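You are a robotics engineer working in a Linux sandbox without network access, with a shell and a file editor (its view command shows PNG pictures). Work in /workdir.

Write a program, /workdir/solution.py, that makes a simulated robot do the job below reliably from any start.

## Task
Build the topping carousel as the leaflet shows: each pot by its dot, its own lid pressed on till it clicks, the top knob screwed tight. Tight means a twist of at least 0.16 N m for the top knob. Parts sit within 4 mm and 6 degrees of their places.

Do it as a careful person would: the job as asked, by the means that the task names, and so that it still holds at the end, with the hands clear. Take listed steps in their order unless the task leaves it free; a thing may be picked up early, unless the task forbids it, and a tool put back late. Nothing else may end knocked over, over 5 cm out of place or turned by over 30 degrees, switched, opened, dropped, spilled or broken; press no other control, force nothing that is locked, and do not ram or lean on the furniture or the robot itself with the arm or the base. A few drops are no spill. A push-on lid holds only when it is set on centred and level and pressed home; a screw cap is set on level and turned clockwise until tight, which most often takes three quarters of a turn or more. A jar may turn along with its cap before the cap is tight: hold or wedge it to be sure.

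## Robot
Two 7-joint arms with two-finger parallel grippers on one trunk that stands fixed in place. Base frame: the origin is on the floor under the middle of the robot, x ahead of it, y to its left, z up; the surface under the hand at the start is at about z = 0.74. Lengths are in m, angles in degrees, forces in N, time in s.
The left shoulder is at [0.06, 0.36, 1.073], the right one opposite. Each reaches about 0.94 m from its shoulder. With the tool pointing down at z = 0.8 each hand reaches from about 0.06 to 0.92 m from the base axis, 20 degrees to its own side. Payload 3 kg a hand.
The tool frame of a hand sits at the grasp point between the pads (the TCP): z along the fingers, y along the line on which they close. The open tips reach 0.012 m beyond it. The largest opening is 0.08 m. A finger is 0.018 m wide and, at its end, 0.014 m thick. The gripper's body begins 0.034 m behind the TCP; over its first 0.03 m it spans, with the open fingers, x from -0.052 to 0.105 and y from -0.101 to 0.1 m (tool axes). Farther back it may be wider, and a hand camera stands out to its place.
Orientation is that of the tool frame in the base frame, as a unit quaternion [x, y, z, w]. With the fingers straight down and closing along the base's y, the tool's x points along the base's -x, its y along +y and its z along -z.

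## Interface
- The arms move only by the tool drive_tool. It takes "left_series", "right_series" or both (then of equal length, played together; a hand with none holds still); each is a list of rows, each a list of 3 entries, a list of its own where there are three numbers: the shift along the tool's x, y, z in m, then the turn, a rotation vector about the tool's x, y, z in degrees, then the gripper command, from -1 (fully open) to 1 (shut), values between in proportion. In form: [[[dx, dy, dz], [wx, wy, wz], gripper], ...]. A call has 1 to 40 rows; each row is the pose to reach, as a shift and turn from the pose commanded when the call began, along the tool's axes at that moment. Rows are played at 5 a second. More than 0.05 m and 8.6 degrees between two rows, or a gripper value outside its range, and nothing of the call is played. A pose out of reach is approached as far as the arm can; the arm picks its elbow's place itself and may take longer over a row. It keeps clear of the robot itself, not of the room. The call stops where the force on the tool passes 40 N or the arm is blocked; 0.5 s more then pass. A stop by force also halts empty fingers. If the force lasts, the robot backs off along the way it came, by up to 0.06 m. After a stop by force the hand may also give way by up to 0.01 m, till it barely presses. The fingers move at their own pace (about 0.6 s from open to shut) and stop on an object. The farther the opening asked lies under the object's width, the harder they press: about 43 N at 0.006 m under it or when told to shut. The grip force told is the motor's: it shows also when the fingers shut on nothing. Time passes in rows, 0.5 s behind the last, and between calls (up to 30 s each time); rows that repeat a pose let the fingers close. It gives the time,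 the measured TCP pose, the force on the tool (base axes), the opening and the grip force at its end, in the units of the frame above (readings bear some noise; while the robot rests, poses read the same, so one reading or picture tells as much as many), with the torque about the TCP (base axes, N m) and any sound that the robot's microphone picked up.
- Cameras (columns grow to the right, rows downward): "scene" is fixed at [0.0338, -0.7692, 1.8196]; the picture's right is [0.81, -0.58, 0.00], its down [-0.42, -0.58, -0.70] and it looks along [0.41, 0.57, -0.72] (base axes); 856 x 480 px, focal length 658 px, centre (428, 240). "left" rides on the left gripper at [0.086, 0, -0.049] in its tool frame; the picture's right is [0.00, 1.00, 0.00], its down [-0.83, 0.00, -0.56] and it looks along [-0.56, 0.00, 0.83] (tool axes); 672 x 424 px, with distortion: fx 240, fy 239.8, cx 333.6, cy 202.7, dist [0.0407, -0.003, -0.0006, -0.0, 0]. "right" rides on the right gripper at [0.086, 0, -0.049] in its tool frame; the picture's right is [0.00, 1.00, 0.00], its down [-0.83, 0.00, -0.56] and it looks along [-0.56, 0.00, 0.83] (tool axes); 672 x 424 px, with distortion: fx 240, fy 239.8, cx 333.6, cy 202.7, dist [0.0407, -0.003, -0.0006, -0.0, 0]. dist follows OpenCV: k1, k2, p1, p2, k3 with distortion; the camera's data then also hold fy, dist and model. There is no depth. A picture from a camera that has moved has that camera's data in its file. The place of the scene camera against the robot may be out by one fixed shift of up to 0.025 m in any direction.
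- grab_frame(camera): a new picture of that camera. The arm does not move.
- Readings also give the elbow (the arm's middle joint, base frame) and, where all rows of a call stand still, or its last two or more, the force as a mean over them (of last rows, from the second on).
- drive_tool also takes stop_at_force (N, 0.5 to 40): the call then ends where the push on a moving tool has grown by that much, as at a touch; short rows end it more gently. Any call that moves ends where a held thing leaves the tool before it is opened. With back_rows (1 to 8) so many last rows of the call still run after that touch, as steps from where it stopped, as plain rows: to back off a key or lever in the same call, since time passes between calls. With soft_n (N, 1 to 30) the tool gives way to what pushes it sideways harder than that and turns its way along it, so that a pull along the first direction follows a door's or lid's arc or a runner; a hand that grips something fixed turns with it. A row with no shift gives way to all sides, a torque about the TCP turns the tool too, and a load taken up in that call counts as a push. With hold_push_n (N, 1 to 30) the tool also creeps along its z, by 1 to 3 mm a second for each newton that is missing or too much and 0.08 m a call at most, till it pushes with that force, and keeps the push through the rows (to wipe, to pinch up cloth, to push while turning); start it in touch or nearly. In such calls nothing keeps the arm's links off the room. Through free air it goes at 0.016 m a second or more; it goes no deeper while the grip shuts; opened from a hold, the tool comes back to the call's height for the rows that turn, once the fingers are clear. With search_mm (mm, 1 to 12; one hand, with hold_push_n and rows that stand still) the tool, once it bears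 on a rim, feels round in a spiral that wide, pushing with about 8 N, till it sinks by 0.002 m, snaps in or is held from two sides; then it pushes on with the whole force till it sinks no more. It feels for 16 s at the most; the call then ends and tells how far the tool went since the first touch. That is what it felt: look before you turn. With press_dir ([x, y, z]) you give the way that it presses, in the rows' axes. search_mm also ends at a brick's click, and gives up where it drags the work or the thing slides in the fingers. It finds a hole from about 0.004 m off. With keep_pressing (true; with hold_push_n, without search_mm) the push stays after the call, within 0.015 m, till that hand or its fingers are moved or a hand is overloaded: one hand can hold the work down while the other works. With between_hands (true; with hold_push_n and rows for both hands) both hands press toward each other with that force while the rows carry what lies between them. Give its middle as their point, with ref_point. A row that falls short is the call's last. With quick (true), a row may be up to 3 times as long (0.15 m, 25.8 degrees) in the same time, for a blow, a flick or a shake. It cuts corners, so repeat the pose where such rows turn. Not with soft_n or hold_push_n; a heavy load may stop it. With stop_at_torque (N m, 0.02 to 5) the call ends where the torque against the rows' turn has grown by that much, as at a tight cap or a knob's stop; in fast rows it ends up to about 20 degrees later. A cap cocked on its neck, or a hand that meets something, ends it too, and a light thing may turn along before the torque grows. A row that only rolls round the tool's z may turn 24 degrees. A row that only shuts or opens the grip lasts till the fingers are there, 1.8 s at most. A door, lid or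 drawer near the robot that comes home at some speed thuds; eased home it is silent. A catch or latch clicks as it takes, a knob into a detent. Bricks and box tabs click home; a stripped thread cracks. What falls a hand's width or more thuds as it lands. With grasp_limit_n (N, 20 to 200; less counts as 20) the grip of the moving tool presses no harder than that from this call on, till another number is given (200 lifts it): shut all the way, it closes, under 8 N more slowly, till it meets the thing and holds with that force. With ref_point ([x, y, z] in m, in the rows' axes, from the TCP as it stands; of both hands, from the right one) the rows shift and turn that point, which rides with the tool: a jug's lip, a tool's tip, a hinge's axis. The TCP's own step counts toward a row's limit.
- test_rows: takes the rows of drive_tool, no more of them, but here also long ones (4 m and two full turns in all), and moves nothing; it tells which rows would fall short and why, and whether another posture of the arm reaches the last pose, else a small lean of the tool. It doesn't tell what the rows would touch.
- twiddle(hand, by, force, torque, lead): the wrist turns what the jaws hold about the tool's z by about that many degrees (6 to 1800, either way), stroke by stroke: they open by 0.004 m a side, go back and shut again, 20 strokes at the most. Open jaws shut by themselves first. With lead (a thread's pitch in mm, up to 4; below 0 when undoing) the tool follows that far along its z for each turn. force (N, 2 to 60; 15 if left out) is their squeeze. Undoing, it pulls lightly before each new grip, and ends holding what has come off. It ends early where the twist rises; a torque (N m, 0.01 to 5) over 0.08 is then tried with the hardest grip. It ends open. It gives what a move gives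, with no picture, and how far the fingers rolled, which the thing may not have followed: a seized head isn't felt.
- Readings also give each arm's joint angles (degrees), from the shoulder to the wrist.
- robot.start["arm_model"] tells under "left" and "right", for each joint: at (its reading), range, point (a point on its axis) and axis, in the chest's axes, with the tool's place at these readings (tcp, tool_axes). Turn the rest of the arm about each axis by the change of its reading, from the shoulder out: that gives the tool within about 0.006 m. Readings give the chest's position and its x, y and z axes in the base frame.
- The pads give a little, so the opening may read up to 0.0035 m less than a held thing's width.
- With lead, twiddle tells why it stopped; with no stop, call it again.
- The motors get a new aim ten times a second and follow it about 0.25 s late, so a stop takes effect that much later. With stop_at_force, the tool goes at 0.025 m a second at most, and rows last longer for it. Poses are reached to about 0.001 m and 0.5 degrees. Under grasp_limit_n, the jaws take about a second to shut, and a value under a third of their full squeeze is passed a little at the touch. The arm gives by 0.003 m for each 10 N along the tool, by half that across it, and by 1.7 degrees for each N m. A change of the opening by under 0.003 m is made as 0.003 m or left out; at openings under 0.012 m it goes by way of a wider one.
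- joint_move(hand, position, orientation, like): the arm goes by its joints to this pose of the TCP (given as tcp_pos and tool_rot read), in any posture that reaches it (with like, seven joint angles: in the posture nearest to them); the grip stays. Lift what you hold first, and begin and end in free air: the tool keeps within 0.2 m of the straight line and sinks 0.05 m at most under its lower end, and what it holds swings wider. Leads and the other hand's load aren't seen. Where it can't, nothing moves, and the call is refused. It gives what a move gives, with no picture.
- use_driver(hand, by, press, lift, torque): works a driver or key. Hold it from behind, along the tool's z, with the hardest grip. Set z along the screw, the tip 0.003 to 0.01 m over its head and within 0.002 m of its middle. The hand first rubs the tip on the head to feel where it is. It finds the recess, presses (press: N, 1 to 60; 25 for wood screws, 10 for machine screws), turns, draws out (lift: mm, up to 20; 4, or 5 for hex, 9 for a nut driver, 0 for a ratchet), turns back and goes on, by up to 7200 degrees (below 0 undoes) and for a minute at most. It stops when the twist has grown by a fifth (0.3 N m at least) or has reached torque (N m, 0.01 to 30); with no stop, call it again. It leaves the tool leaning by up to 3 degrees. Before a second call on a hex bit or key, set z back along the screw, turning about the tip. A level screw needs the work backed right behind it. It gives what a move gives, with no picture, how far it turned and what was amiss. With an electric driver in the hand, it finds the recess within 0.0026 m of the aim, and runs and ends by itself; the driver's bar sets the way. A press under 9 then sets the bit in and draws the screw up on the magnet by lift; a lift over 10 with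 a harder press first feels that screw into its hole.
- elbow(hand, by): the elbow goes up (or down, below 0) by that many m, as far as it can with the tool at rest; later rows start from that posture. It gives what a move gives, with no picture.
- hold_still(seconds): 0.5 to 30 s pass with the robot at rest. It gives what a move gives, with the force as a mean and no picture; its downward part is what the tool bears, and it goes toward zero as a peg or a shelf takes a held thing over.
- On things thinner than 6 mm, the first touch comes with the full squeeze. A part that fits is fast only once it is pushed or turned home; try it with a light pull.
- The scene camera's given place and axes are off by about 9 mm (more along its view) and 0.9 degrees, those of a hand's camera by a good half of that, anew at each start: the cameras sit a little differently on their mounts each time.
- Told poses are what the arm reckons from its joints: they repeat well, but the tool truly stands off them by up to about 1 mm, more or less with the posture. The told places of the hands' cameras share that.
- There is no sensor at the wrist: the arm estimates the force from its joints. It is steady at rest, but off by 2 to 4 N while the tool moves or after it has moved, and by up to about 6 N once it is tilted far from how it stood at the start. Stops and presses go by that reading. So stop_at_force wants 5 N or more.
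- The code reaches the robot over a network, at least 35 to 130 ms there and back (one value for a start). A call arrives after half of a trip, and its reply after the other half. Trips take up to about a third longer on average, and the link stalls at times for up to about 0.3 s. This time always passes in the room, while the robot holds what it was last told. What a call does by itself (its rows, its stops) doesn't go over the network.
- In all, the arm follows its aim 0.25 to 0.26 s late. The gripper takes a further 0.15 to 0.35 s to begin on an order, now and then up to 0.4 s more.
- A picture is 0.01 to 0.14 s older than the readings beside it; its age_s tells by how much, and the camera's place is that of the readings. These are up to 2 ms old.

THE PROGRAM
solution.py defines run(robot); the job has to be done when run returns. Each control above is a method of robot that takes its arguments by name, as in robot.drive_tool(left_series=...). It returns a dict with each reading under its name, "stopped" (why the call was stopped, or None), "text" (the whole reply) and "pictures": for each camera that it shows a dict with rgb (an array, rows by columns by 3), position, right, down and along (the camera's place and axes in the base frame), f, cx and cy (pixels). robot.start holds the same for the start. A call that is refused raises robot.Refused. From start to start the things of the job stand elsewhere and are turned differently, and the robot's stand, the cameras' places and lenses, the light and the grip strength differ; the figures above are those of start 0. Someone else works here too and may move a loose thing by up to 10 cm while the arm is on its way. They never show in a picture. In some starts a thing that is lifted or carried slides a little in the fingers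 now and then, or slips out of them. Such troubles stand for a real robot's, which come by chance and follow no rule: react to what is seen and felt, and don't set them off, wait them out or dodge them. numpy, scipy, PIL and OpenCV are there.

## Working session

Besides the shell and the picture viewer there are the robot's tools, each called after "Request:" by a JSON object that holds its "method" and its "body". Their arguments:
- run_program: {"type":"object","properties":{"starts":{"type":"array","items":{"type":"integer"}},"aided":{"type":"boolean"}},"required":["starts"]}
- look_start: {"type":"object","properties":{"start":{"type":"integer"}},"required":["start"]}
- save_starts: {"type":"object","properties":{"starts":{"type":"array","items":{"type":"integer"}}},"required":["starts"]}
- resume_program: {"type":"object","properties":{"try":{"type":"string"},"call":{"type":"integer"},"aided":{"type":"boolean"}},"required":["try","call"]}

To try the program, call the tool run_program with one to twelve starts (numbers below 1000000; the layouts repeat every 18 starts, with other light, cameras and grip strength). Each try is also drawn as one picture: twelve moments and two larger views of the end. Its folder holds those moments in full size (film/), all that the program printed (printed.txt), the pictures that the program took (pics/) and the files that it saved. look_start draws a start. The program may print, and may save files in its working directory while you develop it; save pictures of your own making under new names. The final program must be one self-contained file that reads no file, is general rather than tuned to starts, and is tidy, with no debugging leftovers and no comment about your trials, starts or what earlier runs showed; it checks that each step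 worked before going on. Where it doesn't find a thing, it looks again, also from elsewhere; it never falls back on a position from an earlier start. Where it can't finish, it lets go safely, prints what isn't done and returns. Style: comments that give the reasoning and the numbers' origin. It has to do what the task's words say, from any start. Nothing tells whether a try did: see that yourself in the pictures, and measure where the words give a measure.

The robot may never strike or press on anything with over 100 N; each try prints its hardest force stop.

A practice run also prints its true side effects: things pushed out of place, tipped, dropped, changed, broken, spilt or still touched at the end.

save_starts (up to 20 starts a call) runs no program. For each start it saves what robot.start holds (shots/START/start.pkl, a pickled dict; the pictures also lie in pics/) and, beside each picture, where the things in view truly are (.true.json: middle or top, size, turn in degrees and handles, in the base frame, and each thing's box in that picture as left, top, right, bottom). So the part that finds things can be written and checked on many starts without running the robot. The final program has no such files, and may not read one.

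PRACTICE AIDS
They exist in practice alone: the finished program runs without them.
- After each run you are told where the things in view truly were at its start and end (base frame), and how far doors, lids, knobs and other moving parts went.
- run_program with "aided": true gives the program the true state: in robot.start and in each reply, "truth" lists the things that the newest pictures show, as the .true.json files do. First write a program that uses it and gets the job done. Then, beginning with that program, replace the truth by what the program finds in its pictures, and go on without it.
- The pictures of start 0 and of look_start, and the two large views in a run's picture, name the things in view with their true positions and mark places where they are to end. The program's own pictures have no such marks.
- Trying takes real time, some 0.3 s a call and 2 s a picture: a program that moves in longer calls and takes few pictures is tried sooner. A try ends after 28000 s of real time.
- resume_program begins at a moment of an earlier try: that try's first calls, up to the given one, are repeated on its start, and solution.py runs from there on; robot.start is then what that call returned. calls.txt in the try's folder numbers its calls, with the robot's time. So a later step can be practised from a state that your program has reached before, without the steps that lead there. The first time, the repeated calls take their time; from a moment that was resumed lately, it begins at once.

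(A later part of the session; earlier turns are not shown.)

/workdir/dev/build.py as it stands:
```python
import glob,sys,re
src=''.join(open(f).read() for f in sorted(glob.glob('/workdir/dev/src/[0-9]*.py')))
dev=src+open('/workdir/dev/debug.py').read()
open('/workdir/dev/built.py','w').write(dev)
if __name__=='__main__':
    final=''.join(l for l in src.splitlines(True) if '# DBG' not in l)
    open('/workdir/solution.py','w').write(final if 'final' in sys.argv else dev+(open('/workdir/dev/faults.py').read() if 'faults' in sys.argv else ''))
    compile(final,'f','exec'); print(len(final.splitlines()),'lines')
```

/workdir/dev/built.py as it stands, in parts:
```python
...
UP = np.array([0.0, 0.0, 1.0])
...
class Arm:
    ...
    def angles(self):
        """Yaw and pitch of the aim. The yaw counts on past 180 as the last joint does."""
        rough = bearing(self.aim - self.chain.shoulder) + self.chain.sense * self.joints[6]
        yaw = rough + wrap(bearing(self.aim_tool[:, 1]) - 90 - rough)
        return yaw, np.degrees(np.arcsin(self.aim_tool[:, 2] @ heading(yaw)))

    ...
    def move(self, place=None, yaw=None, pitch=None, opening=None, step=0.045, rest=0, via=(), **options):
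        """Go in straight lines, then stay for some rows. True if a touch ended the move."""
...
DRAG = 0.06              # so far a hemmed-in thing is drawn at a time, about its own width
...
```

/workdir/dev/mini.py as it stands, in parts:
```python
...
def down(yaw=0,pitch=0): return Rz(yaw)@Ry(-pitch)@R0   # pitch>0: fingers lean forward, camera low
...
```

```bash
cd /workdir; cat dev/src/10_head* dev/src/40_arm*
```

```text
"""Builds the topping carousel of the leaflet.

Order of the leaflet: bearing ring, turntable, six pots, six lids, spacer column,
bottle tier, knob, two bottles.

Everything is found with the hand cameras. Each part has a small model of its edges,
which is fitted to the pictures. The same fit, over views from several sides, tells how
each camera sits on its mount. A part is looked at again just before it is gripped,
in the fingers just before it is set down, and once more after the hand has left it.

Lengths are in m and angles in degrees. The sizes of parts and hand were measured in
hand-camera pictures and by the grip's opening, unless the robot's description gives them.
"""
import collections
import contextlib
import copy
import itertools

import cv2
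import numpy as np
from scipy.linalg import block_diag
from scipy.spatial.transform import Rotation

TABLE_Z = 0.74           # given with the robot
TRAY_FLOOR = 0.004       # the trays' floors lie this far above the table
TRAY_RIM = 0.009         # and their rims this far
UP = np.array([0.0, 0.0, 1.0])


class Trouble(Exception):
    """A step went wrong in a way that a fresh look and another try may mend."""


def about_z(degrees):
    return Rotation.from_euler("z", degrees, degrees=True).as_matrix()


def heading(degrees):
    return np.array([np.cos(np.radians(degrees)), np.sin(np.radians(degrees)), 0.0])


def bearing(vector):
    return np.degrees(np.arctan2(vector[1], vector[0]))


def wrap(degrees, period=360):
    return (degrees + period / 2) % period - period / 2


def apart(a, b):
    """Distance between two places, seen from above."""
    return float(np.hypot(a[0] - b[0], a[1] - b[1]))


def at_height(place, z):
    return np.array([place[0], place[1], z])


def ramp(x, zero, one):
    return np.clip((x - zero) / (one - zero), 0, 1)


def tool_rotation(yaw, pitch):
    """The tool's axes, with the jaws closing along a level line.

    At yaw 0 and pitch 0 the fingers point down and the camera is on the robot's side.
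    A pitch above 0 lowers the camera; one below 0 lifts it over the fingertips.
    """
    yaw, pitch = np.broadcast_arrays(yaw, pitch)
    turn = Rotation.from_euler("ZY", np.stack([yaw, -pitch], -1), degrees=True)
    return turn.as_matrix() @ np.diag([-1.0, 1.0, -1.0])


# ---------------------------------------------------------------------------- moving

SAG = 0.02               # a thing can slide this far down between the pads before it drops out
# Where a hand waits while the other one works, and its yaw there.
PARKING = {"left": (np.array([0.33, 0.47, 1.15]), 0), "right": (np.array([0.33, -0.55, 1.15]), -20)}


class Chain:
    """An arm's joints, to judge poses before the arm is sent there."""

    def __init__(self, model, chest):
        self.at, self.range = np.radians(model["at"]), np.array(model["range"], float)
        self.points = np.array(model["point"]) + chest
        self.axes = np.array(model["axis"]) / np.linalg.norm(model["axis"], axis=1)[:, None]
        self.cross = np.cross(np.eye(3), self.axes[:, None])
        self.tcp = np.array(model["tcp"]) + chest
        self.tool = Rotation.from_matrix(np.transpose(model["tool_axes"])).as_matrix()
        self.shoulder, self.sense = self.points[0], -np.sign(self.axes[0, 2])

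    def forward(self, angles):
        turn, shift = np.tile(np.eye(3), (len(angles), 1, 1)), np.zeros((len(angles), 3))
        points, axes = [], []
        for point, axis, cross, angle in zip(self.points, self.axes, self.cross, (angles - self.at).T):
            points.append(turn @ point + shift)
            axes.append(turn @ axis)
            angle = angle[:, None, None]
            turn = turn @ (np.eye(3) + np.sin(angle) * cross + (1 - np.cos(angle)) * (cross @ cross))
            shift = points[-1] - turn @ point
        return turn @ self.tcp + shift, turn @ self.tool, np.stack(points, 1), np.stack(axes, 1)

    def solve(self, tcps, yaws, tools):
        """How strained the arm is at each pose (infinite if out of reach), and its joints'
        angles there, with the elbow straight up."""
        azimuth = np.arctan2(*(tcps - self.shoulder).T[1::-1])
        angles = np.tile(np.radians([0, 30, 0, 110, 0, 50, 0]), (len(tcps), 1))
        angles[:, 0], angles[:, 6] = -self.sense * azimuth, self.sense * (np.radians(yaws) - azimuth)
        for damping in [1e-3] * 7 + [3e-5] * 7:
            tcp, tool, points, axes = self.forward(angles)
            # A radian counts as 0.2 m, the length of hand and wrist.
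            twist = Rotation.from_matrix(tools @ tool.transpose(0, 2, 1)).as_rotvec()
            error = np.c_[tcps - tcp, 0.2 * twist]
            slopes = np.concatenate([np.cross(axes, tcp[:, None] - points), 0.2 * axes], 2)
            slopes[:, 2] = 0
            normal = slopes.transpose(0, 2, 1) @ slopes + damping * np.eye(6)
            change = (slopes @ np.linalg.solve(normal, error[..., None]))[..., 0]
            angles += change / np.maximum(1, abs(change).max(1) / 0.4)[:, None]
            angles[:, 3] = np.maximum(angles[:, 3], np.radians(28))
        angles = np.degrees(angles)
        # The controller stops stretching 27 degrees short of the elbow's end. Elsewhere it may
        # pick a slightly different posture, so strain begins well before a joint's end.
        spare = np.minimum(angles - self.range[:, 0] - [8, 8, 0, 28, 8, 8, 8], self.range[:, 1] - angles - 8)
        strain = (np.maximum([37, 27, 0, 28, 37, 32, 39] - spare, 0) ** 2).sum(1) / 25 ** 2
        feasible = (np.linalg.norm(error, axis=1) < 0.002) & (spare > 0).all(1)
        return np.where(feasible, strain, np.inf), angles


class Arm:
    """One arm. Rows count from the pose last commanded, which no reply tells, so it is
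    tracked here as the aim."""

    def __init__(self, robot, side):
        self.robot, self.side = robot, side
        self.chain = Chain(robot.start["arm_model"][side], np.array(robot.start["chest position"]))
        self.heard, self.parked = "", False
        # The other arm's shoulder and the middle of its parked hand.
        self.neighbour = np.array([self.chain.shoulder * [1, -1, 1],
                                   PARKING["right" if side == "left" else "left"][0] + 0.08 * UP])
        # The thing in the fingers: its place and axes in the tool frame, and the opening on it.
        self.held = self.hold = self.span = None
        self.read(robot.start)
        self.aim, self.aim_tool, self.opening = self.tcp, self.tool, OPEN
        picture = robot.start["pictures"].get(side) or self.picture()
        self.camera = Camera(picture, self.tcp, self.tool)

    def read(self, reply):
        self.tcp = np.array(reply[f"{self.side}_tcp_pos"])
        self.tool = Rotation.from_quat(reply[f"{self.side}_tool_rot"]).as_matrix()
        self.width = reply[f"{self.side}_width"]
        self.force = np.array(reply[f"{self.side}_contact_force"])
        self.joints = reply[f"{self.side}_joint angles"]
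        self.heard += str(reply.get("heard") or "")
        if self.held:
            self.held.pos = self.tcp + self.tool @ self.hold[0]
            self.held.rot = self.tool @ self.hold[1]

    def take(self, thing):
        """From now on the thing rides with the tool, as it lies now."""
        self.held, self.span = thing, self.width
        self.hold = (thing.pos - self.tcp) @ self.tool, self.tool.T @ thing.rot

    def load(self):
        """Points on the held thing, in the tool frame. One whose pose is in doubt may hang lower."""
        if not self.held:
            return np.zeros((0, 3))
        points = self.hold[0] + self.held.shape.skin @ self.hold[1].T
        return np.vstack([points, points - SAG * self.tool[2]]) if self.held.doubted else points

    def tcp_for(self, place, tool=None):
        """Where the TCP has to be to put the held thing's underside at this place."""
        return place - (self.aim_tool if tool is None else tool) @ self.hold[0]

    def picture(self):
        return self.robot.grab_frame(camera=self.side)["pictures"][self.side]

    def look(self):
        return View(self.picture(), self.camera, self.width)

    def angles(self):
        """Yaw and pitch of the aim. The yaw counts on past 180 as the last joint does."""
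        rough = bearing(self.aim - self.chain.shoulder) + self.chain.sense * self.joints[6]
        yaw = rough + wrap(bearing(self.aim_tool[:, 1]) - 90 - rough)
        return yaw, np.degrees(np.arcsin(self.aim_tool[:, 2] @ heading(yaw)))

    def order(self, control, **arguments):
        try:
            reply = getattr(self.robot, control)(**arguments)
        except self.robot.Refused as refusal:
            raise Trouble(f"the robot refused: {refusal}") from refusal
        self.read(reply)
        return reply

    def move(self, place=None, yaw=None, pitch=None, opening=None, step=0.045, rest=0, via=(), **options):
        """Go in straight lines, then stay for some rows. True if a touch ended the move."""
        start = np.array([*self.aim, *self.angles()])
        goal = start.copy()
        for part, value in ((slice(3), place), (3, yaw), (4, pitch)):
            goal[part] = start[part] if value is None else value
        self.opening = self.opening if opening is None else opening
        self.parked = False
        poses = []
        for a, b in itertools.pairwise([start, *via, goal]):
            # A row may turn 8.6 degrees; 7 leaves room to take out a small sideways lean.
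            count = int(max(np.linalg.norm((b - a)[:3]) / step, np.linalg.norm((b - a)[3:]) / 7)) + 1
            poses.extend(np.linspace(a, b, count + 1)[1:])
        poses = np.array(poses + [goal] * rest)
        while len(poses):
            # A call takes 40 rows, and its turns have to stay under half a turn.
            count = (np.linalg.norm(poses[:40, 3:] - poses[0, 3:], axis=1) < 150).sum()
            if self.play(poses[:count], options):
                return True
            poses = poses[count:]
        return False

    def play(self, poses, options):
        origin, tools = self.aim, tool_rotation(poses[:, 3], poses[:, 4])
        turns = Rotation.from_matrix(self.aim_tool.T @ tools).as_rotvec(degrees=True)
        grip = float(np.clip(1 - 2 * self.opening / OPEN, -1, 1))
        rows = [[shift.tolist(), turn.tolist(), grip]
                for shift, turn in zip((poses[:, :3] - origin) @ self.aim_tool, turns)]
        reply = self.order("drive_tool", **{f"{self.side}_series": rows}, **options)
        note(self, reply, poses[-1], options)  # DBG
        stopped = reply["stopped"]
        short = "out of reach" in reply["text"] and np.linalg.norm(self.tcp - poses[-1, :3]) > 0.003
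        self.aim, self.aim_tool = poses[-1, :3], tools[-1]
        if stopped and "row's line" in stopped:
            along = (self.aim - origin) / (np.linalg.norm(self.aim - origin) + 1e-9)
            self.aim = origin + along * (along @ (self.tcp - origin))
        elif stopped or short or "search_mm" in options:
            self.aim, self.aim_tool = self.tcp, self.tool
        else:
            self.follow_reading()
        if self.held and self.width < self.span - 0.006:
            self.held.doubted, self.held = True, None
            raise Trouble("it slipped out of the fingers")
        if short:
            raise Trouble("a pose was out of reach")
        if stopped and not options:
            raise Trouble(stopped)
        return bool(stopped)

    def straighten(self, place, yaw):
        """Go there by the joints and end with the elbow up. Under rows it wanders round, and
        near the shoulder it can flip over, until a joint is at its end."""
        tool = tool_rotation([yaw], [0])
        angles = self.chain.solve(np.array([place]), [yaw], tool)[1][0]
        self.order("joint_move", hand=self.side, position=list(place), like=angles.tolist(),
                   orientation=Rotation.from_matrix(tool[0]).as_quat().tolist())
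        self.aim, self.aim_tool = np.array(place), tool[0]
        self.follow_reading()
        note("straighten", self.side, self.joints)  # DBG

    def follow_reading(self):
        """The tool scatters by 0.5 mm about the commanded pose, so a reading corrects the aim
        only in part, unless they differ by much more, as they do after a push."""
        gap = self.tcp - self.aim
        turn = Rotation.from_matrix(self.tool @ self.aim_tool.T).as_rotvec()
        self.aim = self.aim + gap * (1 if np.linalg.norm(gap) > 0.003 else 0.15)
        turn *= 1 if np.linalg.norm(turn) > np.radians(2) else 0.15
        self.aim_tool = Rotation.from_rotvec(turn).as_matrix() @ self.aim_tool

    def lower(self, z, step=0.0015, force=6):
        """Lower the held thing's underside to z, or till it touches. Contacts are stiff
        (3.3 N a mm) and a stop comes 0.3 s late, hence the short steps."""
        return self.move(self.tcp_for(at_height(self.aim + self.aim_tool @ self.hold[0], z)),
                         step=step, stop_at_force=force)

    def rise(self, by):
        self.move(self.aim + by * UP, step=0.025, rest=1)

    def twiddle(self, degrees, torque):
        """Turn the knob down its M8 thread (1.25 mm a turn). True if it would go no farther:
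        the twist reached that torque, or the pads slipped, as they do from about 0.35 N m on."""
        reply = self.order("twiddle", hand=self.side, by=degrees, force=30, torque=torque, lead=1.25)
        self.aim, self.aim_tool, self.opening = self.tcp, self.tool, self.width
        note("twiddle", self.tcp, self.width, reply.get("fingers rolled"), reply["stopped"], reply.get("heard"), reply[f"{self.side}_torque"], reply["text"][-200:].split("strokes")[-1].replace("\n", "|"))  # DBG
        stopped = reply["stopped"]
        if stopped and "torque" not in stopped and "too hard" not in stopped:
            raise Trouble(stopped)
        return bool(stopped)

    def let_go(self):
        """Open no wider than it takes: the neighbours are close."""
        self.held = None
        self.move(opening=self.span + CLEARANCE, rest=2)

    def body(self, poses, width):
        """For poses (x, y, z, yaw, pitch): the strain, and points all over hand, load and forearm."""
        tools = tool_rotation(poses[:, 3], poses[:, 4])
        strain, angles = self.chain.solve(poses[:, :3], poses[:, 3], tools)
        joints, axes = self.chain.forward(np.radians(angles))[2:]
        pads_shut = finger_boxes(width - CLEARANCE)[[0, 3]]
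        own = np.vstack([surface([*finger_boxes(width), *pads_shut], 0.006), BODY, self.load()])
        back = axes[:, 4] * self.chain.sense
        wrist = np.stack([np.cross(axes[:, 5], back), axes[:, 5], back], 1)
        points = np.hstack([poses[:, None, :3] + own @ tools.transpose(0, 2, 1),
                            joints[:, 4:5] + FOREARM @ wrist, joints[:, 3:4] + 0.08 * HALF_BALL])
        # Shoulder and hand are each about 0.1 m in radius, and the controller keeps a gap to them.
        near = np.linalg.norm(points[:, ::7, None] - self.neighbour, axis=3).min((1, 2))
        return strain + 8 * ramp(near, 0.2, 0.13), points
```

```bash
cd /workdir; sed -n 225,365p dev/src/60_job.py
```

```text
                table.watch(view, [thing])
            if merit > best[0]:
                best = merit, thing.pos, thing.rot
            if merit > SURE:                   # a weaker match counts only if the table has no better
                break
        _, thing.pos, thing.rot = best
        thing.doubted = False
        if thing.pos is None:
            raise Trouble("it is nowhere to be seen")
        # A part that has dropped into its seat can stay, unless it has to click or be screwed.
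        may_stay = was_done or thing.kind not in ("lid", "knob")
        if may_stay and table.is_due(thing) and table.seated(thing):
            table.settle(thing)

    # ------------------------------------------------------------------------ choosing a grip

    def costs(self, arm, tcps, yaws, pitch, width, skip, hover=HOVER):
        """For each yaw, how awkward it is to come down to a pose (infinite: impossible)."""
        poses = np.c_[tcps + np.zeros((len(yaws), 3)), yaws, np.full(len(yaws), pitch)]
        strain, gaps = self.table.judge(arm, poses, width + CLEARANCE, skip)
        strain += arm.chain.solve(poses[:, :3] + hover * UP, yaws, tool_rotation(yaws, pitch))[0]
        return 0.75 * strain + np.where(gaps > 0, 6 * ramp(gaps, BERTH, 0) ** 2, np.inf)

    def taking(self, thing, arm, yaws, pitch, shallow):
        """The costs of taking a thing. Grips like those that have failed on it cost more."""
        shyness = sum(ramp(abs(yaws - grip.yaw), 50, 0) for grip in self.tried[thing.name]
                      if (grip.arm, grip.pitch) == (arm, pitch))
        return (self.costs(arm, thing.grip_point(yaws, pitch, shallow), yaws, pitch, thing.width, [thing])
                + shyness + 2 * shallow)

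    def best_grip(self, thing, goal, pitches, shallows=(0,), turn=(0, YAW_STEP), hover=HOVER, skip=()):
        """The best way to take a thing and set it down at goal with one hand, if there is any."""
        yaws, foot = YAWS, self.table["foot"]
        end_yaws = yaws + wrap(turn[0], YAW_STEP)
        turns = end_yaws - yaws[:, None]
        turning = np.where(abs(wrap(turns - turn[0], turn[1])) < 1, abs(turns) / 400, np.inf)
        # Round the spindle, the camera should face the middle: it then sees the whole turntable.
        if 0.03 < apart(foot.pos, goal) < 0.1:
            turning += 0.7 * (1 - np.cos(np.radians(end_yaws - bearing(foot.pos - goal))))
        least, best = np.inf, None
        for shallow, (rank, pitch), arm in itertools.product(shallows, enumerate(pitches), self.arms):
            if 2 * shallow + 0.7 * rank > least:
                continue
            taking = self.taking(thing, arm, yaws, pitch, shallow)
            if np.isinf(taking).all():
                continue
            tcps = thing.put(goal, np.eye(3)).grip_point(end_yaws, pitch, shallow)
            setting = self.costs(arm, tcps, end_yaws, pitch, thing.width, [thing, *skip], hover)
            total = taking[:, None] + setting + turning + 0.7 * rank + 0.3 * arm.parked
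            if total.min() < least:
                first, last = np.unravel_index(total.argmin(), total.shape)
                least, best = total.min(), Grip(arm, yaws[first], pitch, shallow, end_yaws[last])
        note("grip", thing.name, best and (round(float(least), 2), best.arm.side, *np.round(best[1:], 1).tolist()))  # DBG
        return best

    def release_height(self, thing):
        """The lowest that a part's underside gets while it is held."""
        seat = self.table.seat(thing)[1]
        if thing.kind in ("ring", "turntable"):
            return max(seat[2], SPINDLE_TIP - SPINDLE_ROOM - thing.shape.grip[0] - dip(-40))
        return seat[2]

    def hover_height(self, thing):
        """The height of a part's underside from which the camera sees its seat below it."""
        return self.table.seat(thing)[2] + (0.025 if thing.kind in STACK else 0.035)

    def grip_to_seat(self, thing):
        guide, seat, _ = self.table.seat(thing)
        goal = at_height(seat, self.release_height(thing))
        skip = [self.table["foot"]] if thing.kind in STACK else [guide] if thing.kind == "lid" else []
        return self.best_grip(thing, goal, PITCHES[thing.kind], turn=self.table.turn_due(thing),
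                              hover=self.hover_height(thing) - goal[2], skip=skip)

    def landing(self, arm, thing, load, yaw, pitch, spots):
        """The first spot where the hand can set a load down at this pitch, and the yaw for it."""
        yaws = yaw + np.arange(-180, 181, YAW_STEP)
        for spot in spots:
            tcp = spot + (stand_off(load, pitch) + 0.003) * UP
            cost = self.costs(arm, tcp, yaws, pitch, thing.width, [thing])
            if cost.min() < 5:
                return spot, yaws[np.argmin(cost + abs(yaws - yaw) / 200)]
        return None

    def move_aside(self, thing, away_from=()):
        """Set a thing on a free spot: away from some places, or else one from which it can go
        to its seat."""
        if not self.best_grip(thing, thing.pos, TABLE_PITCHES, SHALLOWS):
            return False
        middle = thing.pos[1] if away_from else (thing.pos[1] + self.table["foot"].pos[1]) / 2
        for spot in self.table.free_spots(thing, (0.45, middle), away_from):
            if away_from or self.grip_to_seat(thing.put(spot, thing.rot)):
                if grip := self.best_grip(thing, spot, TABLE_PITCHES, SHALLOWS):
                    self.pick(thing, grip)
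                    self.set_down(grip.arm, spot, grip.end_yaw, grip.pitch)
                    return True
        return False

    def stand_up(self, thing, away_from=()):
        """Grip a fallen or leaning thing across its axis and turn it upright by pitching the hand.

        The hand pitches through 90 degrees at the most, so a thing that lies on its head
        goes onto its side first; one that is hemmed in is first moved as it lies.
        """
        axis, options = thing.rot[:, 2], []
        yaws = wrap(bearing(axis), YAW_STEP) + YAWS
        yaws = np.array([yaw for yaw in yaws if abs(axis @ heading(yaw + 90)) < 0.2])
        # A thing rights itself from well within the lean at which it would topple.
        play = 0.6 * np.degrees(np.arctan2(thing.shape.profile[0, 0], thing.shape.height / 2))
        for arm, pitch, shallow in itertools.product(self.arms, (LEAN_RANGE[1], 10, -5, -20, -32, -45), SHALLOWS):
            for yaw, cost in zip(yaws, self.taking(thing, arm, yaws, pitch, shallow)):
                lean = np.degrees(np.arctan2(axis @ heading(yaw), axis[2]))
                cost += 15 * abs(axis @ heading(yaw + 90))
                for aim in (0, -90, 90, 180):
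                    wanted = pitch + wrap(lean - aim)
                    miss = abs(wanted - np.clip(wanted, *LEAN_RANGE))
                    if np.isfinite(cost) and miss < (12 if aim else play):
                        options.append((cost + abs(aim) / 15 + miss / 10 + abs(wanted) / 100,
                                        Grip(arm, yaw, pitch, shallow, None), np.clip(wanted, *LEAN_RANGE)))
        spots = self.table.free_spots(thing, (0.5, thing.pos[1]), away_from)
        for _, grip, end_pitch in sorted(options, key=lambda entry: entry[0])[:12]:
            load = (thing.to_base(thing.shape.skin) - thing.grip_point(*grip[1:4])) @ tool_rotation(*grip[1:3])
            if landing := self.landing(grip.arm, thing, load, grip.yaw, end_pitch, spots):
                note("stand up", thing.name, grip.arm.side, grip[1:], end_pitch, landing, _)  # DBG
                self.pick(thing, grip)
                self.set_down(grip.arm, *landing, end_pitch)
                return True
        return False

    def drag_out(self, thing):
        """Press the shut fingers on a low thing that is hemmed in, and draw it into the open."""
        if thing.top > TABLE_Z + 0.065:        # it would topple, or it lies on the turntable
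            return False
        middle = at_height(thing.to_base(thing.shape.height / 2 * UP), thing.top - 0.004)
        ways = np.array([heading(azimuth) for azimuth in range(0, 360, 15)])
        room = self.table.room(thing, middle + np.linspace(0.02, DRAG, 5)[:, None, None] * ways)
        best_ways = ways[np.argsort(-room.min(0) - 0.2 * room[-1])[:8]]
        # The fingertips, 0.012 m beyond the TCP, come down on the side away from the carousel.
        tips = middle + 0.7 * thing.shape.core[0][0] * heading(bearing(middle - self.table["foot"].pos))
        for way, pitch, arm in itertools.product(best_ways, TABLE_PITCHES[:5], self.arms):
            tcps = (tips + 0.009 * abs(np.sin(np.radians(pitch))) * UP
                    - 0.012 * tool_rotation(YAWS, pitch)[..., 2])
```

```bash
cd /workdir; cat dev/src/50_table.py; cat dev/faults_tuck.py dev/debug.py
```

```text
# ---------------------------------------------------------------------------- the table

TRAY_SIZES = (0.332, 0.332), (0.332, 0.312)
LEAFLET_HEIGHT, LEAFLET_LEAN = 0.27, 0.52      # it goes back 0.52 m for each m up
YAW_STEP = 10                                  # grips are chosen among yaws this far apart
# In close views, look-alikes of a part mostly have a merit under the first of these, rarely 0.09.
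LIKELY, SURE = 0.055, 0.11
BERTH = 0.014                                  # a gap this wide counts as wholly safe


class Table:
    """The parts, and the room that there is between them."""

    def __init__(self):
        kinds = [("foot", "white"), ("ring", "black"), ("turntable", "wood"), ("spacer", "black"),
                 ("tier", "wood"), ("knob", "brass"), ("bottle", "green"), ("bottle", "red"),
                 *itertools.product(("pot", "lid"), DOTS)]
        self.things = [Thing(kind, colour) for kind, colour in kinds]
        self["foot"].done = True               # it stays where it stands
        self.ground = Relief(TABLE_Z)          # the table and the trays' floors
        self.rims, self.leaflet = Relief(0), Relief(0)
        self.right_end, self.left_end, self.far_end = -2.0, 2.0, 2.0
        self.first_yaw = None

    def __getitem__(self, name):
        return next(thing for thing in self.things if thing.name == name)

    def known(self):
        return [thing for thing in self.things if thing.pos is not None]

    def level(self, place):
        return float(self.ground.at(place))

    def footing(self, points):
        """How low the fingers may go."""
        return np.maximum(self.ground.at(points), self.rims.at(points)) + 0.0015

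    def rest(self, thing):
        """A fit scatters by 1 mm in height, but nothing reaches into the ground."""
        thing.pos = thing.pos + max(0, self.level(thing.pos) - thing.bottom) * UP

    def base(self):
        """The part of the carousel that shows best where it stands and how it is turned."""
        return self["turntable" if self["turntable"].done else "foot"]

    def is_due(self, thing):
        return all(self[name].done for name in ORDER[:ORDER.index(thing.name)])

    def seat(self, thing):
        """The part that a thing goes onto, the thing's place there, and the height of the
        rim or tip that it has to get past."""
        if thing.kind == "pot":
            guide = self["turntable"]
            well = WELL_CIRCLE * heading(60 * DOTS.index(thing.colour))
            return guide, guide.to_base(well + 0.0045 * UP), guide.pos[2] + 0.014
        if thing.kind == "lid":
            guide = self[f"{thing.colour} pot"]
            return guide, guide.pos + 0.0323 * UP, guide.top
        if thing.kind == "bottle":
            # The leaflet has the red bottle over the orange pot, the green one over the red pot.
            guide = self["tier"]
            side = np.sign(guide.rot[:, 0] @ self["turntable"].rot[:, 0])
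            side *= 1 if thing.colour == "red" else -1
            return guide, guide.to_base([side * TIER_WELL, 0, 0.003]), guide.pos[2] + 0.014
        guide = self["tier"] if thing.kind == "knob" else self.base()
        return guide, at_height(guide.pos, TABLE_Z + STACK[thing.kind]), SPINDLE_TIP

    def turn_due(self, thing):
        """By how much a thing has to be turned on its way, and after what angle that repeats."""
        if thing.kind == "tier":               # it lies along the line from orange to red
            return self["turntable"].yaw - thing.yaw, 180
        if thing.kind == "turntable":          # it lay as the leaflet draws it
            return self.first_yaw - thing.yaw, 360
        return 0, YAW_STEP

    def seated(self, thing):
        """Whether a thing is home. Its seat holds it to 1 mm; one that has missed it stands
        0.01 m higher, or leans, which a part on the spindle can't."""
        off = thing.pos - self.seat(thing)[1]
        turn = wrap(*self.turn_due(thing)) if thing.kind == "tier" else 0
        note("SEATED", thing.name, (off * 1000).round(1), "tilt %.1f turn %.1f" % (thing.tilt, turn))  # DBG
        return abs(off).max() < 0.005 and thing.tilt < (30 if thing.kind in STACK else 6) and abs(turn) < 4

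    def settle(self, thing):
        thing.pos, thing.rot = at_height(thing.pos, self.seat(thing)[1][2]), about_z(thing.yaw)
        thing.done = True

    # ------------------------------------------------------------------------ room to move

    def read_room(self, views):
        """Find the table's ends, the trays and the leaflet."""
        floor = Floor(views)
        laid = [floor.seen(view, np.log(view.image * view.camera.gain + 1), TABLE_Z) for view in views]

        # The table's grain runs along y and stripes it every 0.02 m; walls and floor have none.
        grain = np.zeros(floor.x.shape, np.float32)
        for shade, weight in laid:
            fine, coarse = (cv2.GaussianBlur(np.float32(shade.mean(2)), (0, 0), sigmaX=2, sigmaY=blur)
                            for blur in (0.6, 2.0))
            whole = cv2.erode(np.float32(weight > 0.5), np.ones((9, 9)))
            grain = np.maximum(grain, cv2.medianBlur(abs(fine - coarse), 5) * whole)
        grained = floor.smooth(np.float32(grain > 0.007), 0.012) > 0.5
        across = grained[(floor.x[:, 0] > 0.3) & (floor.x[:, 0] < 0.65)].mean(0) > 0.6
        self.right_end, self.left_end = np.percentile(floor.y[0, across], [0, 100])
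        top = self.inland(floor.points) > 0

        # The logarithm of blue over red is about -0.3 to -0.7 on the table, above 0 on a tray.
        cool = (sum((shade[..., 2] - shade[..., 0]) * weight for shade, weight in laid)
                - 0.1) / (sum(weight for _, weight in laid) + 0.1)
        slate = np.float32(ramp(cool, -0.25, 0.05) * top)
        forms = list(itertools.product(TRAY_SIZES, range(-8, 9)))
        scores = [floor.framed(slate, size, yaw) for size, yaw in forms]
        trays = [(middle, *forms[layer]) for middle, layer in floor.peaks(scores, 2, spacing=0.33, least=0.3)]
        note("trays", [(np.round(t[0], 3), *t[1:], round(float(np.max(scores, 0)[floor.near(t[0], 0.003)].max()), 2)) for t in trays])  # DBG
        for middle, size, yaw in trays:
            # A rim is 0.005 m wide, and its place is known to 0.003 m.
            for relief, more, z in ((self.ground, 0, TABLE_Z + TRAY_FLOOR),
                                    (self.rims, 0.006, TABLE_Z + TRAY_RIM), (self.rims, -0.016, 0)):
                relief.draw(cv2.boxPoints((middle, np.add(size, more), yaw)), z)

        # The leaflet stands behind the trays, 0.2 to 0.4 cooler than the table beside it.
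        back = max((cv2.boxPoints(tray)[:, 0].max() for tray in trays), default=self["foot"].pos[0] + 0.15)
        paper = (cool > np.median(cool[:, across], 1)[:, None] + 0.16) & (floor.x > back) & top
        self.far_end = floor.x.max()
        for patch in self.patches(floor, paper, 0.02):
            front = np.percentile(patch[:, 0], 1)
            sides = np.percentile(patch[patch[:, 0] < front + 0.03, 1], [0, 100]) + [-0.01, 0.01]
            self.far_end = front + LEAFLET_LEAN * LEAFLET_HEIGHT + 0.02
            for rise in np.arange(0, LEAFLET_HEIGHT, 0.01):
                strip = itertools.product((front + LEAFLET_LEAN * rise, self.far_end), sides)
                self.leaflet.draw(np.array(list(strip)), TABLE_Z + rise + 0.01)
            note("leaflet", front, sides)  # DBG
        note("room", self.right_end, self.left_end, self.far_end)  # DBG

    @staticmethod
    def patches(floor, mask, least_area):
        joined = cv2.morphologyEx(np.uint8(mask), cv2.MORPH_CLOSE, np.ones((5, 5)))
        count, labels = cv2.connectedComponents(joined)
        patches = [np.float32(floor.points[labels == i]) for i in range(1, count)]
        return [patch for patch in patches if len(patch) * floor.STEP ** 2 > least_area]

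    def inland(self, points):
        """How far places lie from the table's nearest end; its front is at x = 0.25 or nearer."""
        x, y = points[..., 0], points[..., 1]
        return np.min([x - 0.25, self.far_end - x, y - self.right_end, self.left_end - y], 0)

    def off_walls(self, points):
        """The least gap of each set of points to the walls beyond the left and the far end."""
        return np.minimum(self.left_end + 0.015 - points[..., 1], self.far_end - points[..., 0]).min(-1)

    def relief(self, skip=()):
        """The heights of all that stands on the ground."""
        relief, skip = Relief(self.leaflet.heights), [thing.name for thing in skip if thing]
        pieces = [thing.to_base(piece) for thing in self.known() if thing.name not in skip
                  for piece in thing.shape.pieces]
        for piece in sorted(pieces, key=lambda piece: piece[:, 2].max()):
            relief.draw(piece, piece[:, 2].max())
        return relief

    def judge(self, arm, poses, width, skip=()):
        """For poses (x, y, z, yaw, pitch): the arm's strain, and the least gap to anything on
        the way down to them."""
        strain, points = arm.body(poses, width)
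        z, relief, gaps = points[..., 2], self.relief(skip), np.zeros(len(poses))
        clear = np.isfinite(strain) & (z > self.footing(points)).all(1)
        for margin in (0.002, 0.004, 0.006, 0.01, BERTH):
            if clear.any():
                clear[clear] = (z[clear] > relief.widened(margin).at(points[clear]) + margin).all(1)
                gaps[clear] = margin
        return strain, np.minimum(gaps, self.off_walls(points))

    def room(self, thing, places):
        """How far places lie from all other things, the trays' rims and the table's ends."""
        bare = np.uint8(self.relief([thing]).heights + self.rims.heights == 0)
        distances = Relief(Relief.STEP * cv2.distanceTransform(bare, cv2.DIST_L2, 5))
        return np.minimum(distances.at(places), self.inland(places) - 0.02)

    def overhung(self, thing):
        """Whether a thing lies partly under another, so that it can't be lifted straight up."""
        skin = thing.to_base(thing.shape.skin)
        return (self.relief([thing]).at(skin) > thing.top + 0.005).mean() > 0.1

    def free_spots(self, thing, wish, away_from=()):
        """Flat places with room for the thing and the fingers, those near the wish first."""
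        spots = np.array(list(itertools.product(np.arange(0.3, 1, 0.02), np.arange(-0.7, 1, 0.02))))
        room = self.room(thing, spots) - thing.shape.radius
        cost = np.where(room > 0.01, np.linalg.norm(spots - wish, axis=1) - 3 * np.minimum(room, 0.08), np.inf)
        for place in away_from:
            cost[np.linalg.norm(spots - place[:2], axis=1) < 0.11 + thing.shape.height] = np.inf
        found = []
        while len(found) < 10 and np.isfinite(cost).any():
            spot = spots[cost.argmin()]
            found.append(at_height(spot, self.level(spot)))
            cost[np.linalg.norm(spots - spot, axis=1) < 0.07] = np.inf
        return found

    # ------------------------------------------------------------------------ following things

    def slack(self, thing):
        """How far a thing may be off, along and about x, y and z."""
        spin = 5 * (thing.kind in FLAT)
        if thing.done or thing.plumb and abs(thing.pos[2] - self.level(thing.pos)) < 0.005:
            return 0.004, 0.004, 0.0015, 0, 0, spin
        return 0.004, 0.004, 0.003, 4, 4, 4

    def confirm(self, views, thing, span, slack=None, turns=(0,), lifts=(0,)):
        """Fit a thing that should be about where it was last known. False if it is not there."""
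        before = thing.pos, thing.rot
        align(views, thing, span, self.known(), turns, lifts, step=max(0.0015, span / 25))
        adjust(views, [thing], slack or self.slack(thing), self.known())
        edges, colour = evidence(views, thing, self.known())
        note("confirm", thing.name, thing.pos, ((thing.pos - before[0]) * 1000).round(1), "yaw %.1f tilt %.1f e %.2f c %.2f" % (thing.yaw, thing.tilt, edges, colour))  # DBG
        if edges > SEEN + 0.1 * (colour < 0.3):     # colours fade in the hand's shadow
            thing.doubted = False
            return True
        thing.pos, thing.rot = before
        return False

    def confirm_base(self, views):
        """Follow the carousel: its turntable spins at a touch, and the whole may be moved."""
        base = self.base()
        pos, rot = base.pos, base.rot
        spins = base.kind == "turntable"
        slack = (0.004, 0.004, 0, 0, 0, 5 * spins)
        for span, turns in ((0.005, range(-6, 7, 2)), (0.11, range(-30, 30, 4))):
            if self.confirm(views, base, span, slack, turns if spins else (0,)):
                break
        else:
            return False
        if spins:
            self.read_dots(views)
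        self["foot"].doubted = False
        turn = base.rot @ rot.T
        for thing in self.known():
            if thing.done and thing is not base:
                thing.pos, thing.rot = base.pos + turn @ (thing.pos - pos), turn @ thing.rot
        return True

    def watch(self, view, skip=()):
        """Mark loose things that lie in plain view and yet show neither edges nor colour there."""
        for thing in self.known():
            loose = not thing.done or thing.kind in ("pot", "bottle")
            steep = apart(view.eye, thing.pos) < 1.5 * (view.eye[2] - thing.top)
            if loose and steep and thing not in skip and thing.in_plain_view(view, self.known()):
                if max(evidence([view], thing, self.known())) < SEEN:
                    note("doubt", thing.name, evidence([view], thing, self.known()))  # DBG
                    thing.doubted = True

    def search(self, views, things):
        """Find things that stand upright on the ground, anywhere that the views show."""
        floor, trials = Floor(views), []
        for thing in things:
            thing.pos = None
        allowed = (self.inland(floor.points) > 0) & (self.relief().at(floor.points) < TABLE_Z + 0.01)
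        for thing in things:
            for place, yaw in floor.standing(thing, allowed):
                trial = thing.put(at_height(place, self.level(place)), about_z(yaw))
                near = [view for view in views if apart(view.eye, place) < 1.2 * (view.eye[2] - TABLE_Z)]
                turns = {"tier": range(-9, 10, 3), "turntable": range(0, 60, 4)}.get(thing.kind, [0])
                # Shadows draw the colour's peak away from a black part.
                align(near, trial, 0.039 if thing.colour == "black" else 0.018, self.known(), turns, step=0.003)
                align(near, trial, 0.002, self.known(), step=0.001)
                edges, colour = evidence(near, trial, self.known())
                note("  trial", thing.name, trial.pos, "e %.2f c %.2f" % (edges, colour))  # DBG
                if edges > SEEN and colour > 0.3:
                    trials.append(((edges - 0.15) * np.sqrt(colour), thing, trial, near))
        for _, thing, trial, near in sorted(trials, key=lambda entry: -entry[0]):
            clash = any(apart(other.pos, trial.pos) < 0.8 * (other.shape.profile[0, 0] + trial.shape.profile[0, 0])
                        for other in self.known())
            if thing.pos is None and not clash:
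                thing.pos, thing.rot, thing.doubted = trial.pos, trial.rot, False
                adjust(near, [thing], self.slack(thing), self.known(), reaches=(2.5, 1.5))
                if thing.kind == "turntable":
                    self.read_dots(near)
                note("found", thing.name, thing.pos, thing.yaw, _)  # DBG

    def merit(self, views, trial, others, surface):
        """By how much a pose explains the pictures better than chance would; 0 if nothing bears it."""
        edges, colour = evidence(views, trial, others)
        skin = trial.to_base(trial.shape.skin)
        borne = ((skin[:, 2] - surface.at(skin)).min() < 0.006
                 and (skin[:, 2] - self.ground.at(skin)).min() > -0.004)
        # Heavy ballast favours the pose that shows the most.
        merit = ((snugness(views, trial, others) - SEEN)
                 * evidence(views, trial, others, ballast=40 * len(views))[0])
        if trial.tilt < 0.01:                  # a fit that is free to lean always does a little better
            merit *= 1.25
        note("  trial", trial.name, trial.to_base(trial.shape.height / 2 * UP), "tilt %.0f e %.2f c %.2f m %.3f" % (trial.tilt, edges, colour, merit * ramp(colour, 0.1, 0.4)), borne and self.inland(trial.pos) > 0)  # DBG
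        return merit * ramp(colour, 0.1, 0.4) * (edges > SEEN + 0.05 and borne and self.inland(trial.pos) > 0)

    def search_fallen(self, views, thing):
        """Find a thing that may stand, lie or lean on anything, or have dropped into its seat,
        and return the merit of the pose found."""
        def nearest(place):
            return sorted(views, key=lambda view: np.linalg.norm(view.eye - place))[:4]

        # From afar, three kinds look alike at both ends. A lid most likely faces as it did before.
        alike = thing.kind in ("ring", "lid", "spacer")
        facing = thing.rot[:, 2] + UP / 2 if thing.kind == "lid" else UP
        others = [other for other in self.known() if other is not thing]
        surface = Relief(np.maximum(self.relief([thing]).heights, self.ground.heights))
        floor, support = Floor(views), surface.widened(0.006)
        heights = np.where(self.inland(floor.points) > 0, surface.at(floor.points), np.inf)
        spins = {"tier": range(0, 180, 15), "turntable": range(0, 60, 15)}.get(thing.kind, [0])
        tilts = range(0, 46 if thing.kind in FLAT else 91 if alike else 181, 15)
        turns = [Rotation.from_rotvec(tilt * heading(azimuth), degrees=True).as_matrix() @ about_z(spin)
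                 for tilt in tilts for spin in spins for azimuth
                 in np.linspace(0, 360, max(1, round(24 * np.sin(np.radians(tilt)))), endpoint=False)]
        starts = [[thing.put(place - z * turn[:, 2], turn) for turn in turns for _, z in thing.shape.core]
                  for place in floor.blobs(thing, others, heights)]
        if self.is_due(thing):
            starts.insert(0, [thing.put(self.seat(thing)[1], about_z(spin)) for spin in spins])

        self.search(views, [thing])
        best = 0.0 if thing.pos is None else self.merit(nearest(thing.pos), thing, others, support)
        for count, poses in enumerate(starts):
            if count > 1 and best > SURE:
                break
            near = nearest(poses[0].pos)
            scores = [align(near, pose, 0.012, others, lifts=np.arange(-0.012, 0.013, 0.004), step=0.003)
                      for pose in poses]
            # Round outlines fit a blob best at first, so each kind of rest gets its turn.
            ranked = [poses[index] for index in np.argsort(scores)[::-1]]
            lying = [pose for pose in ranked[5:] if abs(pose.tilt - 90) < 20]
            for trial in ranked[:5] + lying[:4] + [pose for pose in ranked[5:] if pose.plumb][:2]:
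                lean = 0 if trial.plumb else 15
                adjust(near, [trial], (0.01, 0.01, 0.01, lean, lean, 15), others, (5, 4, 3, 2, 1.5, 1.5))
                merit = self.merit(near, trial, others, support)
                if merit > best:
                    thing.pos, thing.rot, best = trial.pos, trial.rot, merit
        if best <= 0:
            thing.pos = None
            return 0
        if alike and thing.rot[:, 2] @ facing < 0:
            thing.turn_over()
        if thing.tilt < 4 and abs(thing.pos[2] - self.level(thing.pos)) < 0.004:
            thing.rot = about_z(thing.yaw)
        if thing.kind == "turntable":
            self.read_dots(views)
        note("fallen", thing.name, thing.pos, thing.rot[:, 2], "tilt %.0f m %.3f" % (thing.tilt, best))  # DBG
        return best

    def read_dots(self, views):
        """Check the turntable's yaw by the colours of its dots: its outline repeats every
        60 degrees, and its rim and hub match at any yaw."""
        turntable, turns = self["turntable"], np.arange(0, 360, 4)
        track = turntable.to_base([DOT_CIRCLE * heading(turn) + 0.014 * UP for turn in turns])
        votes = np.zeros((len(DOTS), len(turns)))
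        for view in views:
            shown = view.sees(track) & turntable.in_the_open(track, view, self.known())
            votes += [view.sample(view.paint(colour), view.project(track)) * shown for colour in DOTS]
        # Neighbouring dots lie 15 steps apart, and each is 5 steps wide.
        scores = sum(np.roll(vote, step - 15 * index)
                     for index, vote in enumerate(votes) for step in range(-2, 3)) / 5
        note("dots", round(scores[0], 1), turns[scores.argmax()], round(scores.max(), 1))  # DBG
        if scores.max() > scores[0] + 1:
            turntable.rot = turntable.rot @ about_z(turns[scores.argmax()])
            align(views, turntable, 0.003, self.known(), range(-8, 9, 2), step=0.001)
            adjust(views, [turntable], (0.004, 0.004, 0, 0, 0, 5), self.known())


# ---- development only: tuck some parts under the turntable, and drag fallen ones
_advance = Job.advance
_TUCK = {}
def _advance_tuck(self, thing):
    table = self.table
    if thing.name in _TUCK:
        r = _TUCK.pop(thing.name); foot = table['foot'].pos
        for az in (180, 200, 160, 220, 140, 0):
            way = heading(az); spot = foot + 0.175 * way
            if table.room(thing, spot) > 0.033 and table.level(spot) < 0.741 and (grip := self.best_grip(thing, spot, TABLE_PITCHES, SHALLOWS)):
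                self.pick(thing, grip); self.set_down(grip.arm, spot, grip.end_yaw, grip.pitch)
                arm = grip.arm; yaw = az - 180
                self.travel(arm, at_height(spot + 0.06 * way, 0.80), yaw, 20, 0)
                arm.move(at_height(spot + 0.06 * way, 0.7575), step=0.005, rest=1)
                arm.move(at_height(foot + (r + thing.shape.radius + 0.013) * way, 0.7575), step=0.003, stop_at_force=10)
                arm.move(arm.aim + 0.03 * way, step=0.01); arm.rise(0.1)
                note('TUCKED', thing.name); thing.doubted = True
                return
    _advance(self, thing)
Job.advance = _advance_tuck
_build = Job.build
def _build_tuck(self):
    _TUCK.update({'yellow lid': 0.136, 'orange lid': 0.128, 'white lid': 0.142, 'knob': 0.128})
    _build(self)
Job.build = _build_tuck


# ---- development only
import time as _time, pickle as _pickle, re as _re
_NOTES, _CALLS, _T, _LIVE = [], [], [0.0], []
def note(*a):
    if isinstance(a[0], Arm):
        arm, r, goal, opt = a
        extra = [l for l in r['text'].split('\n') if not _re.match(r'(time_s|left_|right_|chest|head|stops so far|\w+ joints allow)', l)]
        a = ('    mv', arm.side[0], 'goal', goal[:3].round(4), '%.0f/%.0f' % tuple(goal[3:]), 'err', ((arm.tcp - goal[:3]) * 1000).round(1), 'F', arm.force, 'w', arm.width, 'j', np.round(arm.joints).astype(int), ' '.join(f'{k[:9]}={v}' for k, v in opt.items() if k != 'press_dir'), '|'.join(extra).replace("the force on the tool changed by as much as was asked; the commanded pose now lies on the row's line, as far along as the tool got", 'touch')[:300])
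    with np.printoptions(precision=4, suppress=True, linewidth=300):
        _NOTES.append('%3d %6.1f ' % (len(_CALLS), _T[0]) + ' '.join('%.4g' % x if isinstance(x, float) else str(x) for x in a))
class _Recorder:
    def __init__(s, robot):
        s.robot, s.start, s.Refused = robot, robot.start, robot.Refused
    def __getattr__(s, name):
        def call(**kw):
            r = getattr(s.robot, name)(**kw)
            _T[0] = r.get('time_s', _T[0])
            _CALLS.append((name, kw, {k: ({c: {a: b for a, b in p.items() if a != 'rgb'} for c, p in v.items()} if k == 'pictures' else v) for k, v in r.items()}))
            return r
        return call
_run = run
def run(robot):
    t0 = _time.process_time()
    _LIVE[:] = [1] * (type(robot).__name__ != 'Replay')
    try:
        return _run(_Recorder(robot))
    finally:
        note('cpu', _time.process_time() - t0)
        if type(robot).__name__ != 'Replay':
            open('notes.txt', 'w').write('\n'.join(_NOTES) + '\n')
            _pickle.dump((robot.start, _CALLS), open('calls.pkl', 'wb'))
_survey = Job.survey
def _survey_dump(self):
    _survey(self)
    if type(getattr(self.arms[0].robot, 'robot', self.arms[0].robot)).__name__ != 'Replay':
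        _pickle.dump(([(t.pos, t.rot) for t in self.table.things], {k: (v.heights if isinstance(v, Relief) else v) for k, v in self.table.__dict__.items() if k != 'things'}), open('table.pkl', 'wb'))
Job.survey = _survey_dump
_view_init = View.__init__
def _view_numbered(s, picture, camera, width):
    _view_init(s, picture, camera, width); s.call = len(_CALLS) - 1
View.__init__ = _view_numbered
_search_fallen = Table.search_fallen
def _search_kept(s, views, thing, *a):
    import gzip, os
    st = dict(call=len(_CALLS), name=thing.name, things=[(t.pos, t.rot, t.done) for t in s.things],
              table={k: (v.heights.astype(np.float32) if isinstance(v, Relief) else v) for k, v in s.__dict__.items() if k != 'things'},
              views=[(v.call, dict(v.camera.__dict__), v.width) for v in views])
    res = _search_fallen(s, views, thing, *a)
    st['old'] = (thing.pos, thing.rot)
    if _LIVE:
        _pickle.dump(st, gzip.open('ep_%03d.pkl' % len(_CALLS), 'wb'))
    return res
Table.search_fallen = _search_kept
```

```bash
cd /workdir; sed -n 352,385p dev/src/60_job.py; ls; ls tries 2>/dev/null | tail -5; cat dev/tr.py
```

```text
    def drag_out(self, thing):
        """Press the shut fingers on a low thing that is hemmed in, and draw it into the open."""
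        if thing.top > TABLE_Z + 0.065:        # it would topple, or it lies on the turntable
            return False
        middle = at_height(thing.to_base(thing.shape.height / 2 * UP), thing.top - 0.004)
        ways = np.array([heading(azimuth) for azimuth in range(0, 360, 15)])
        room = self.table.room(thing, middle + np.linspace(0.02, DRAG, 5)[:, None, None] * ways)
        best_ways = ways[np.argsort(-room.min(0) - 0.2 * room[-1])[:8]]
        # The fingertips, 0.012 m beyond the TCP, come down on the side away from the carousel.
        tips = middle + 0.7 * thing.shape.core[0][0] * heading(bearing(middle - self.table["foot"].pos))
        for way, pitch, arm in itertools.product(best_ways, TABLE_PITCHES[:5], self.arms):
            tcps = (tips + 0.009 * abs(np.sin(np.radians(pitch))) * UP
                    - 0.012 * tool_rotation(YAWS, pitch)[..., 2])
            cost = sum(self.costs(arm, tcps + length * way, YAWS, pitch, 0, [thing]) for length in (0, DRAG))
            if cost.min() < 12:
                tcp, thing.doubted = tcps[cost.argmin()], True
                note("drag", thing.name, arm.side, way, YAWS[cost.argmin()], pitch, cost.min())  # DBG
                self.take_turn(arm)
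                self.travel(arm, tcp + 0.02 * UP, YAWS[cost.argmin()], pitch, 0)
                arm.move(tcp, step=0.0015, stop_at_force=6)
                arm.move(arm.aim + DRAG * way, step=0.005, stop_at_force=15)
                arm.rise(HOVER)
                return True
        return False

    def make_room(self, thing):
        """Move the loose neighbour that most likely keeps the hands from a thing or its seat,
        or else the thing itself."""
        places = thing.pos, self.table.seat(thing)[1]
        near = [(min(apart(other.pos, place) for place in places) - other.top + TABLE_Z, other)
                for other in self.table.known() if not other.done and other is not thing]
        for gap, other in sorted(near, key=lambda entry: entry[0]):
            if gap < 0.1 and (self.stand_up if other.tilt > 8 else self.move_aside)(other, places):
dev
pics
runs
shots
solution.py
start0
import pickle,sys
s,c=pickle.load(open('/workdir/runs/%s/calls.pkl'%sys.argv[1],'rb'))
a,b=map(int,sys.argv[2].split('-')); last={}
for i,(n,k,r) in enumerate(c):
    for t in r.get('truth') or []:
        if any(w in t['name'] for w in sys.argv[3:]):
            v=(t['centre'],t['tilt'],t['yaw'])
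            if last.get(t['name'])!=v and a<=i+1<=b: print(i+1,t['name'],v)
            last[t['name']]=v
```

```bash
cd /workdir; cat > /tmp/e1.py <<'EOF'
import sys; sys.path.insert(0,'/workdir/dev'); from sub import sub
sub(6, """                arm.move(arm.aim + DRAG * way, step=0.005, stop_at_force=15)
""", """                arm.bear_down(8, arm.aim + DRAG * way, step=0.005, via=[[*arm.aim, *arm.angles()]] * 4)
""")
sub(6, """        arm.move(rest=1, hold_push_n=10, search_mm=4, press_dir=(-UP @ arm.aim_tool).tolist())
""", """        arm.bear_down(10, rest=1, search_mm=4)
""")
sub(4, """    def rise(self, by):""", """    def bear_down(self, force, place=None, **options):
        \"\"\"Move or stand while pressing straight down.\"\"\"
        self.move(place, hold_push_n=force, press_dir=(-UP @ self.aim_tool).tolist(), **options)

    def rise(self, by):""")
sub(4, '''elif stopped or short or "search_mm" in options:''', '''elif stopped or short or "hold_push_n" in options:''')
EOF
python3 /tmp/e1.py; python3 dev/build.py faults
```

```text
1952 lines
```

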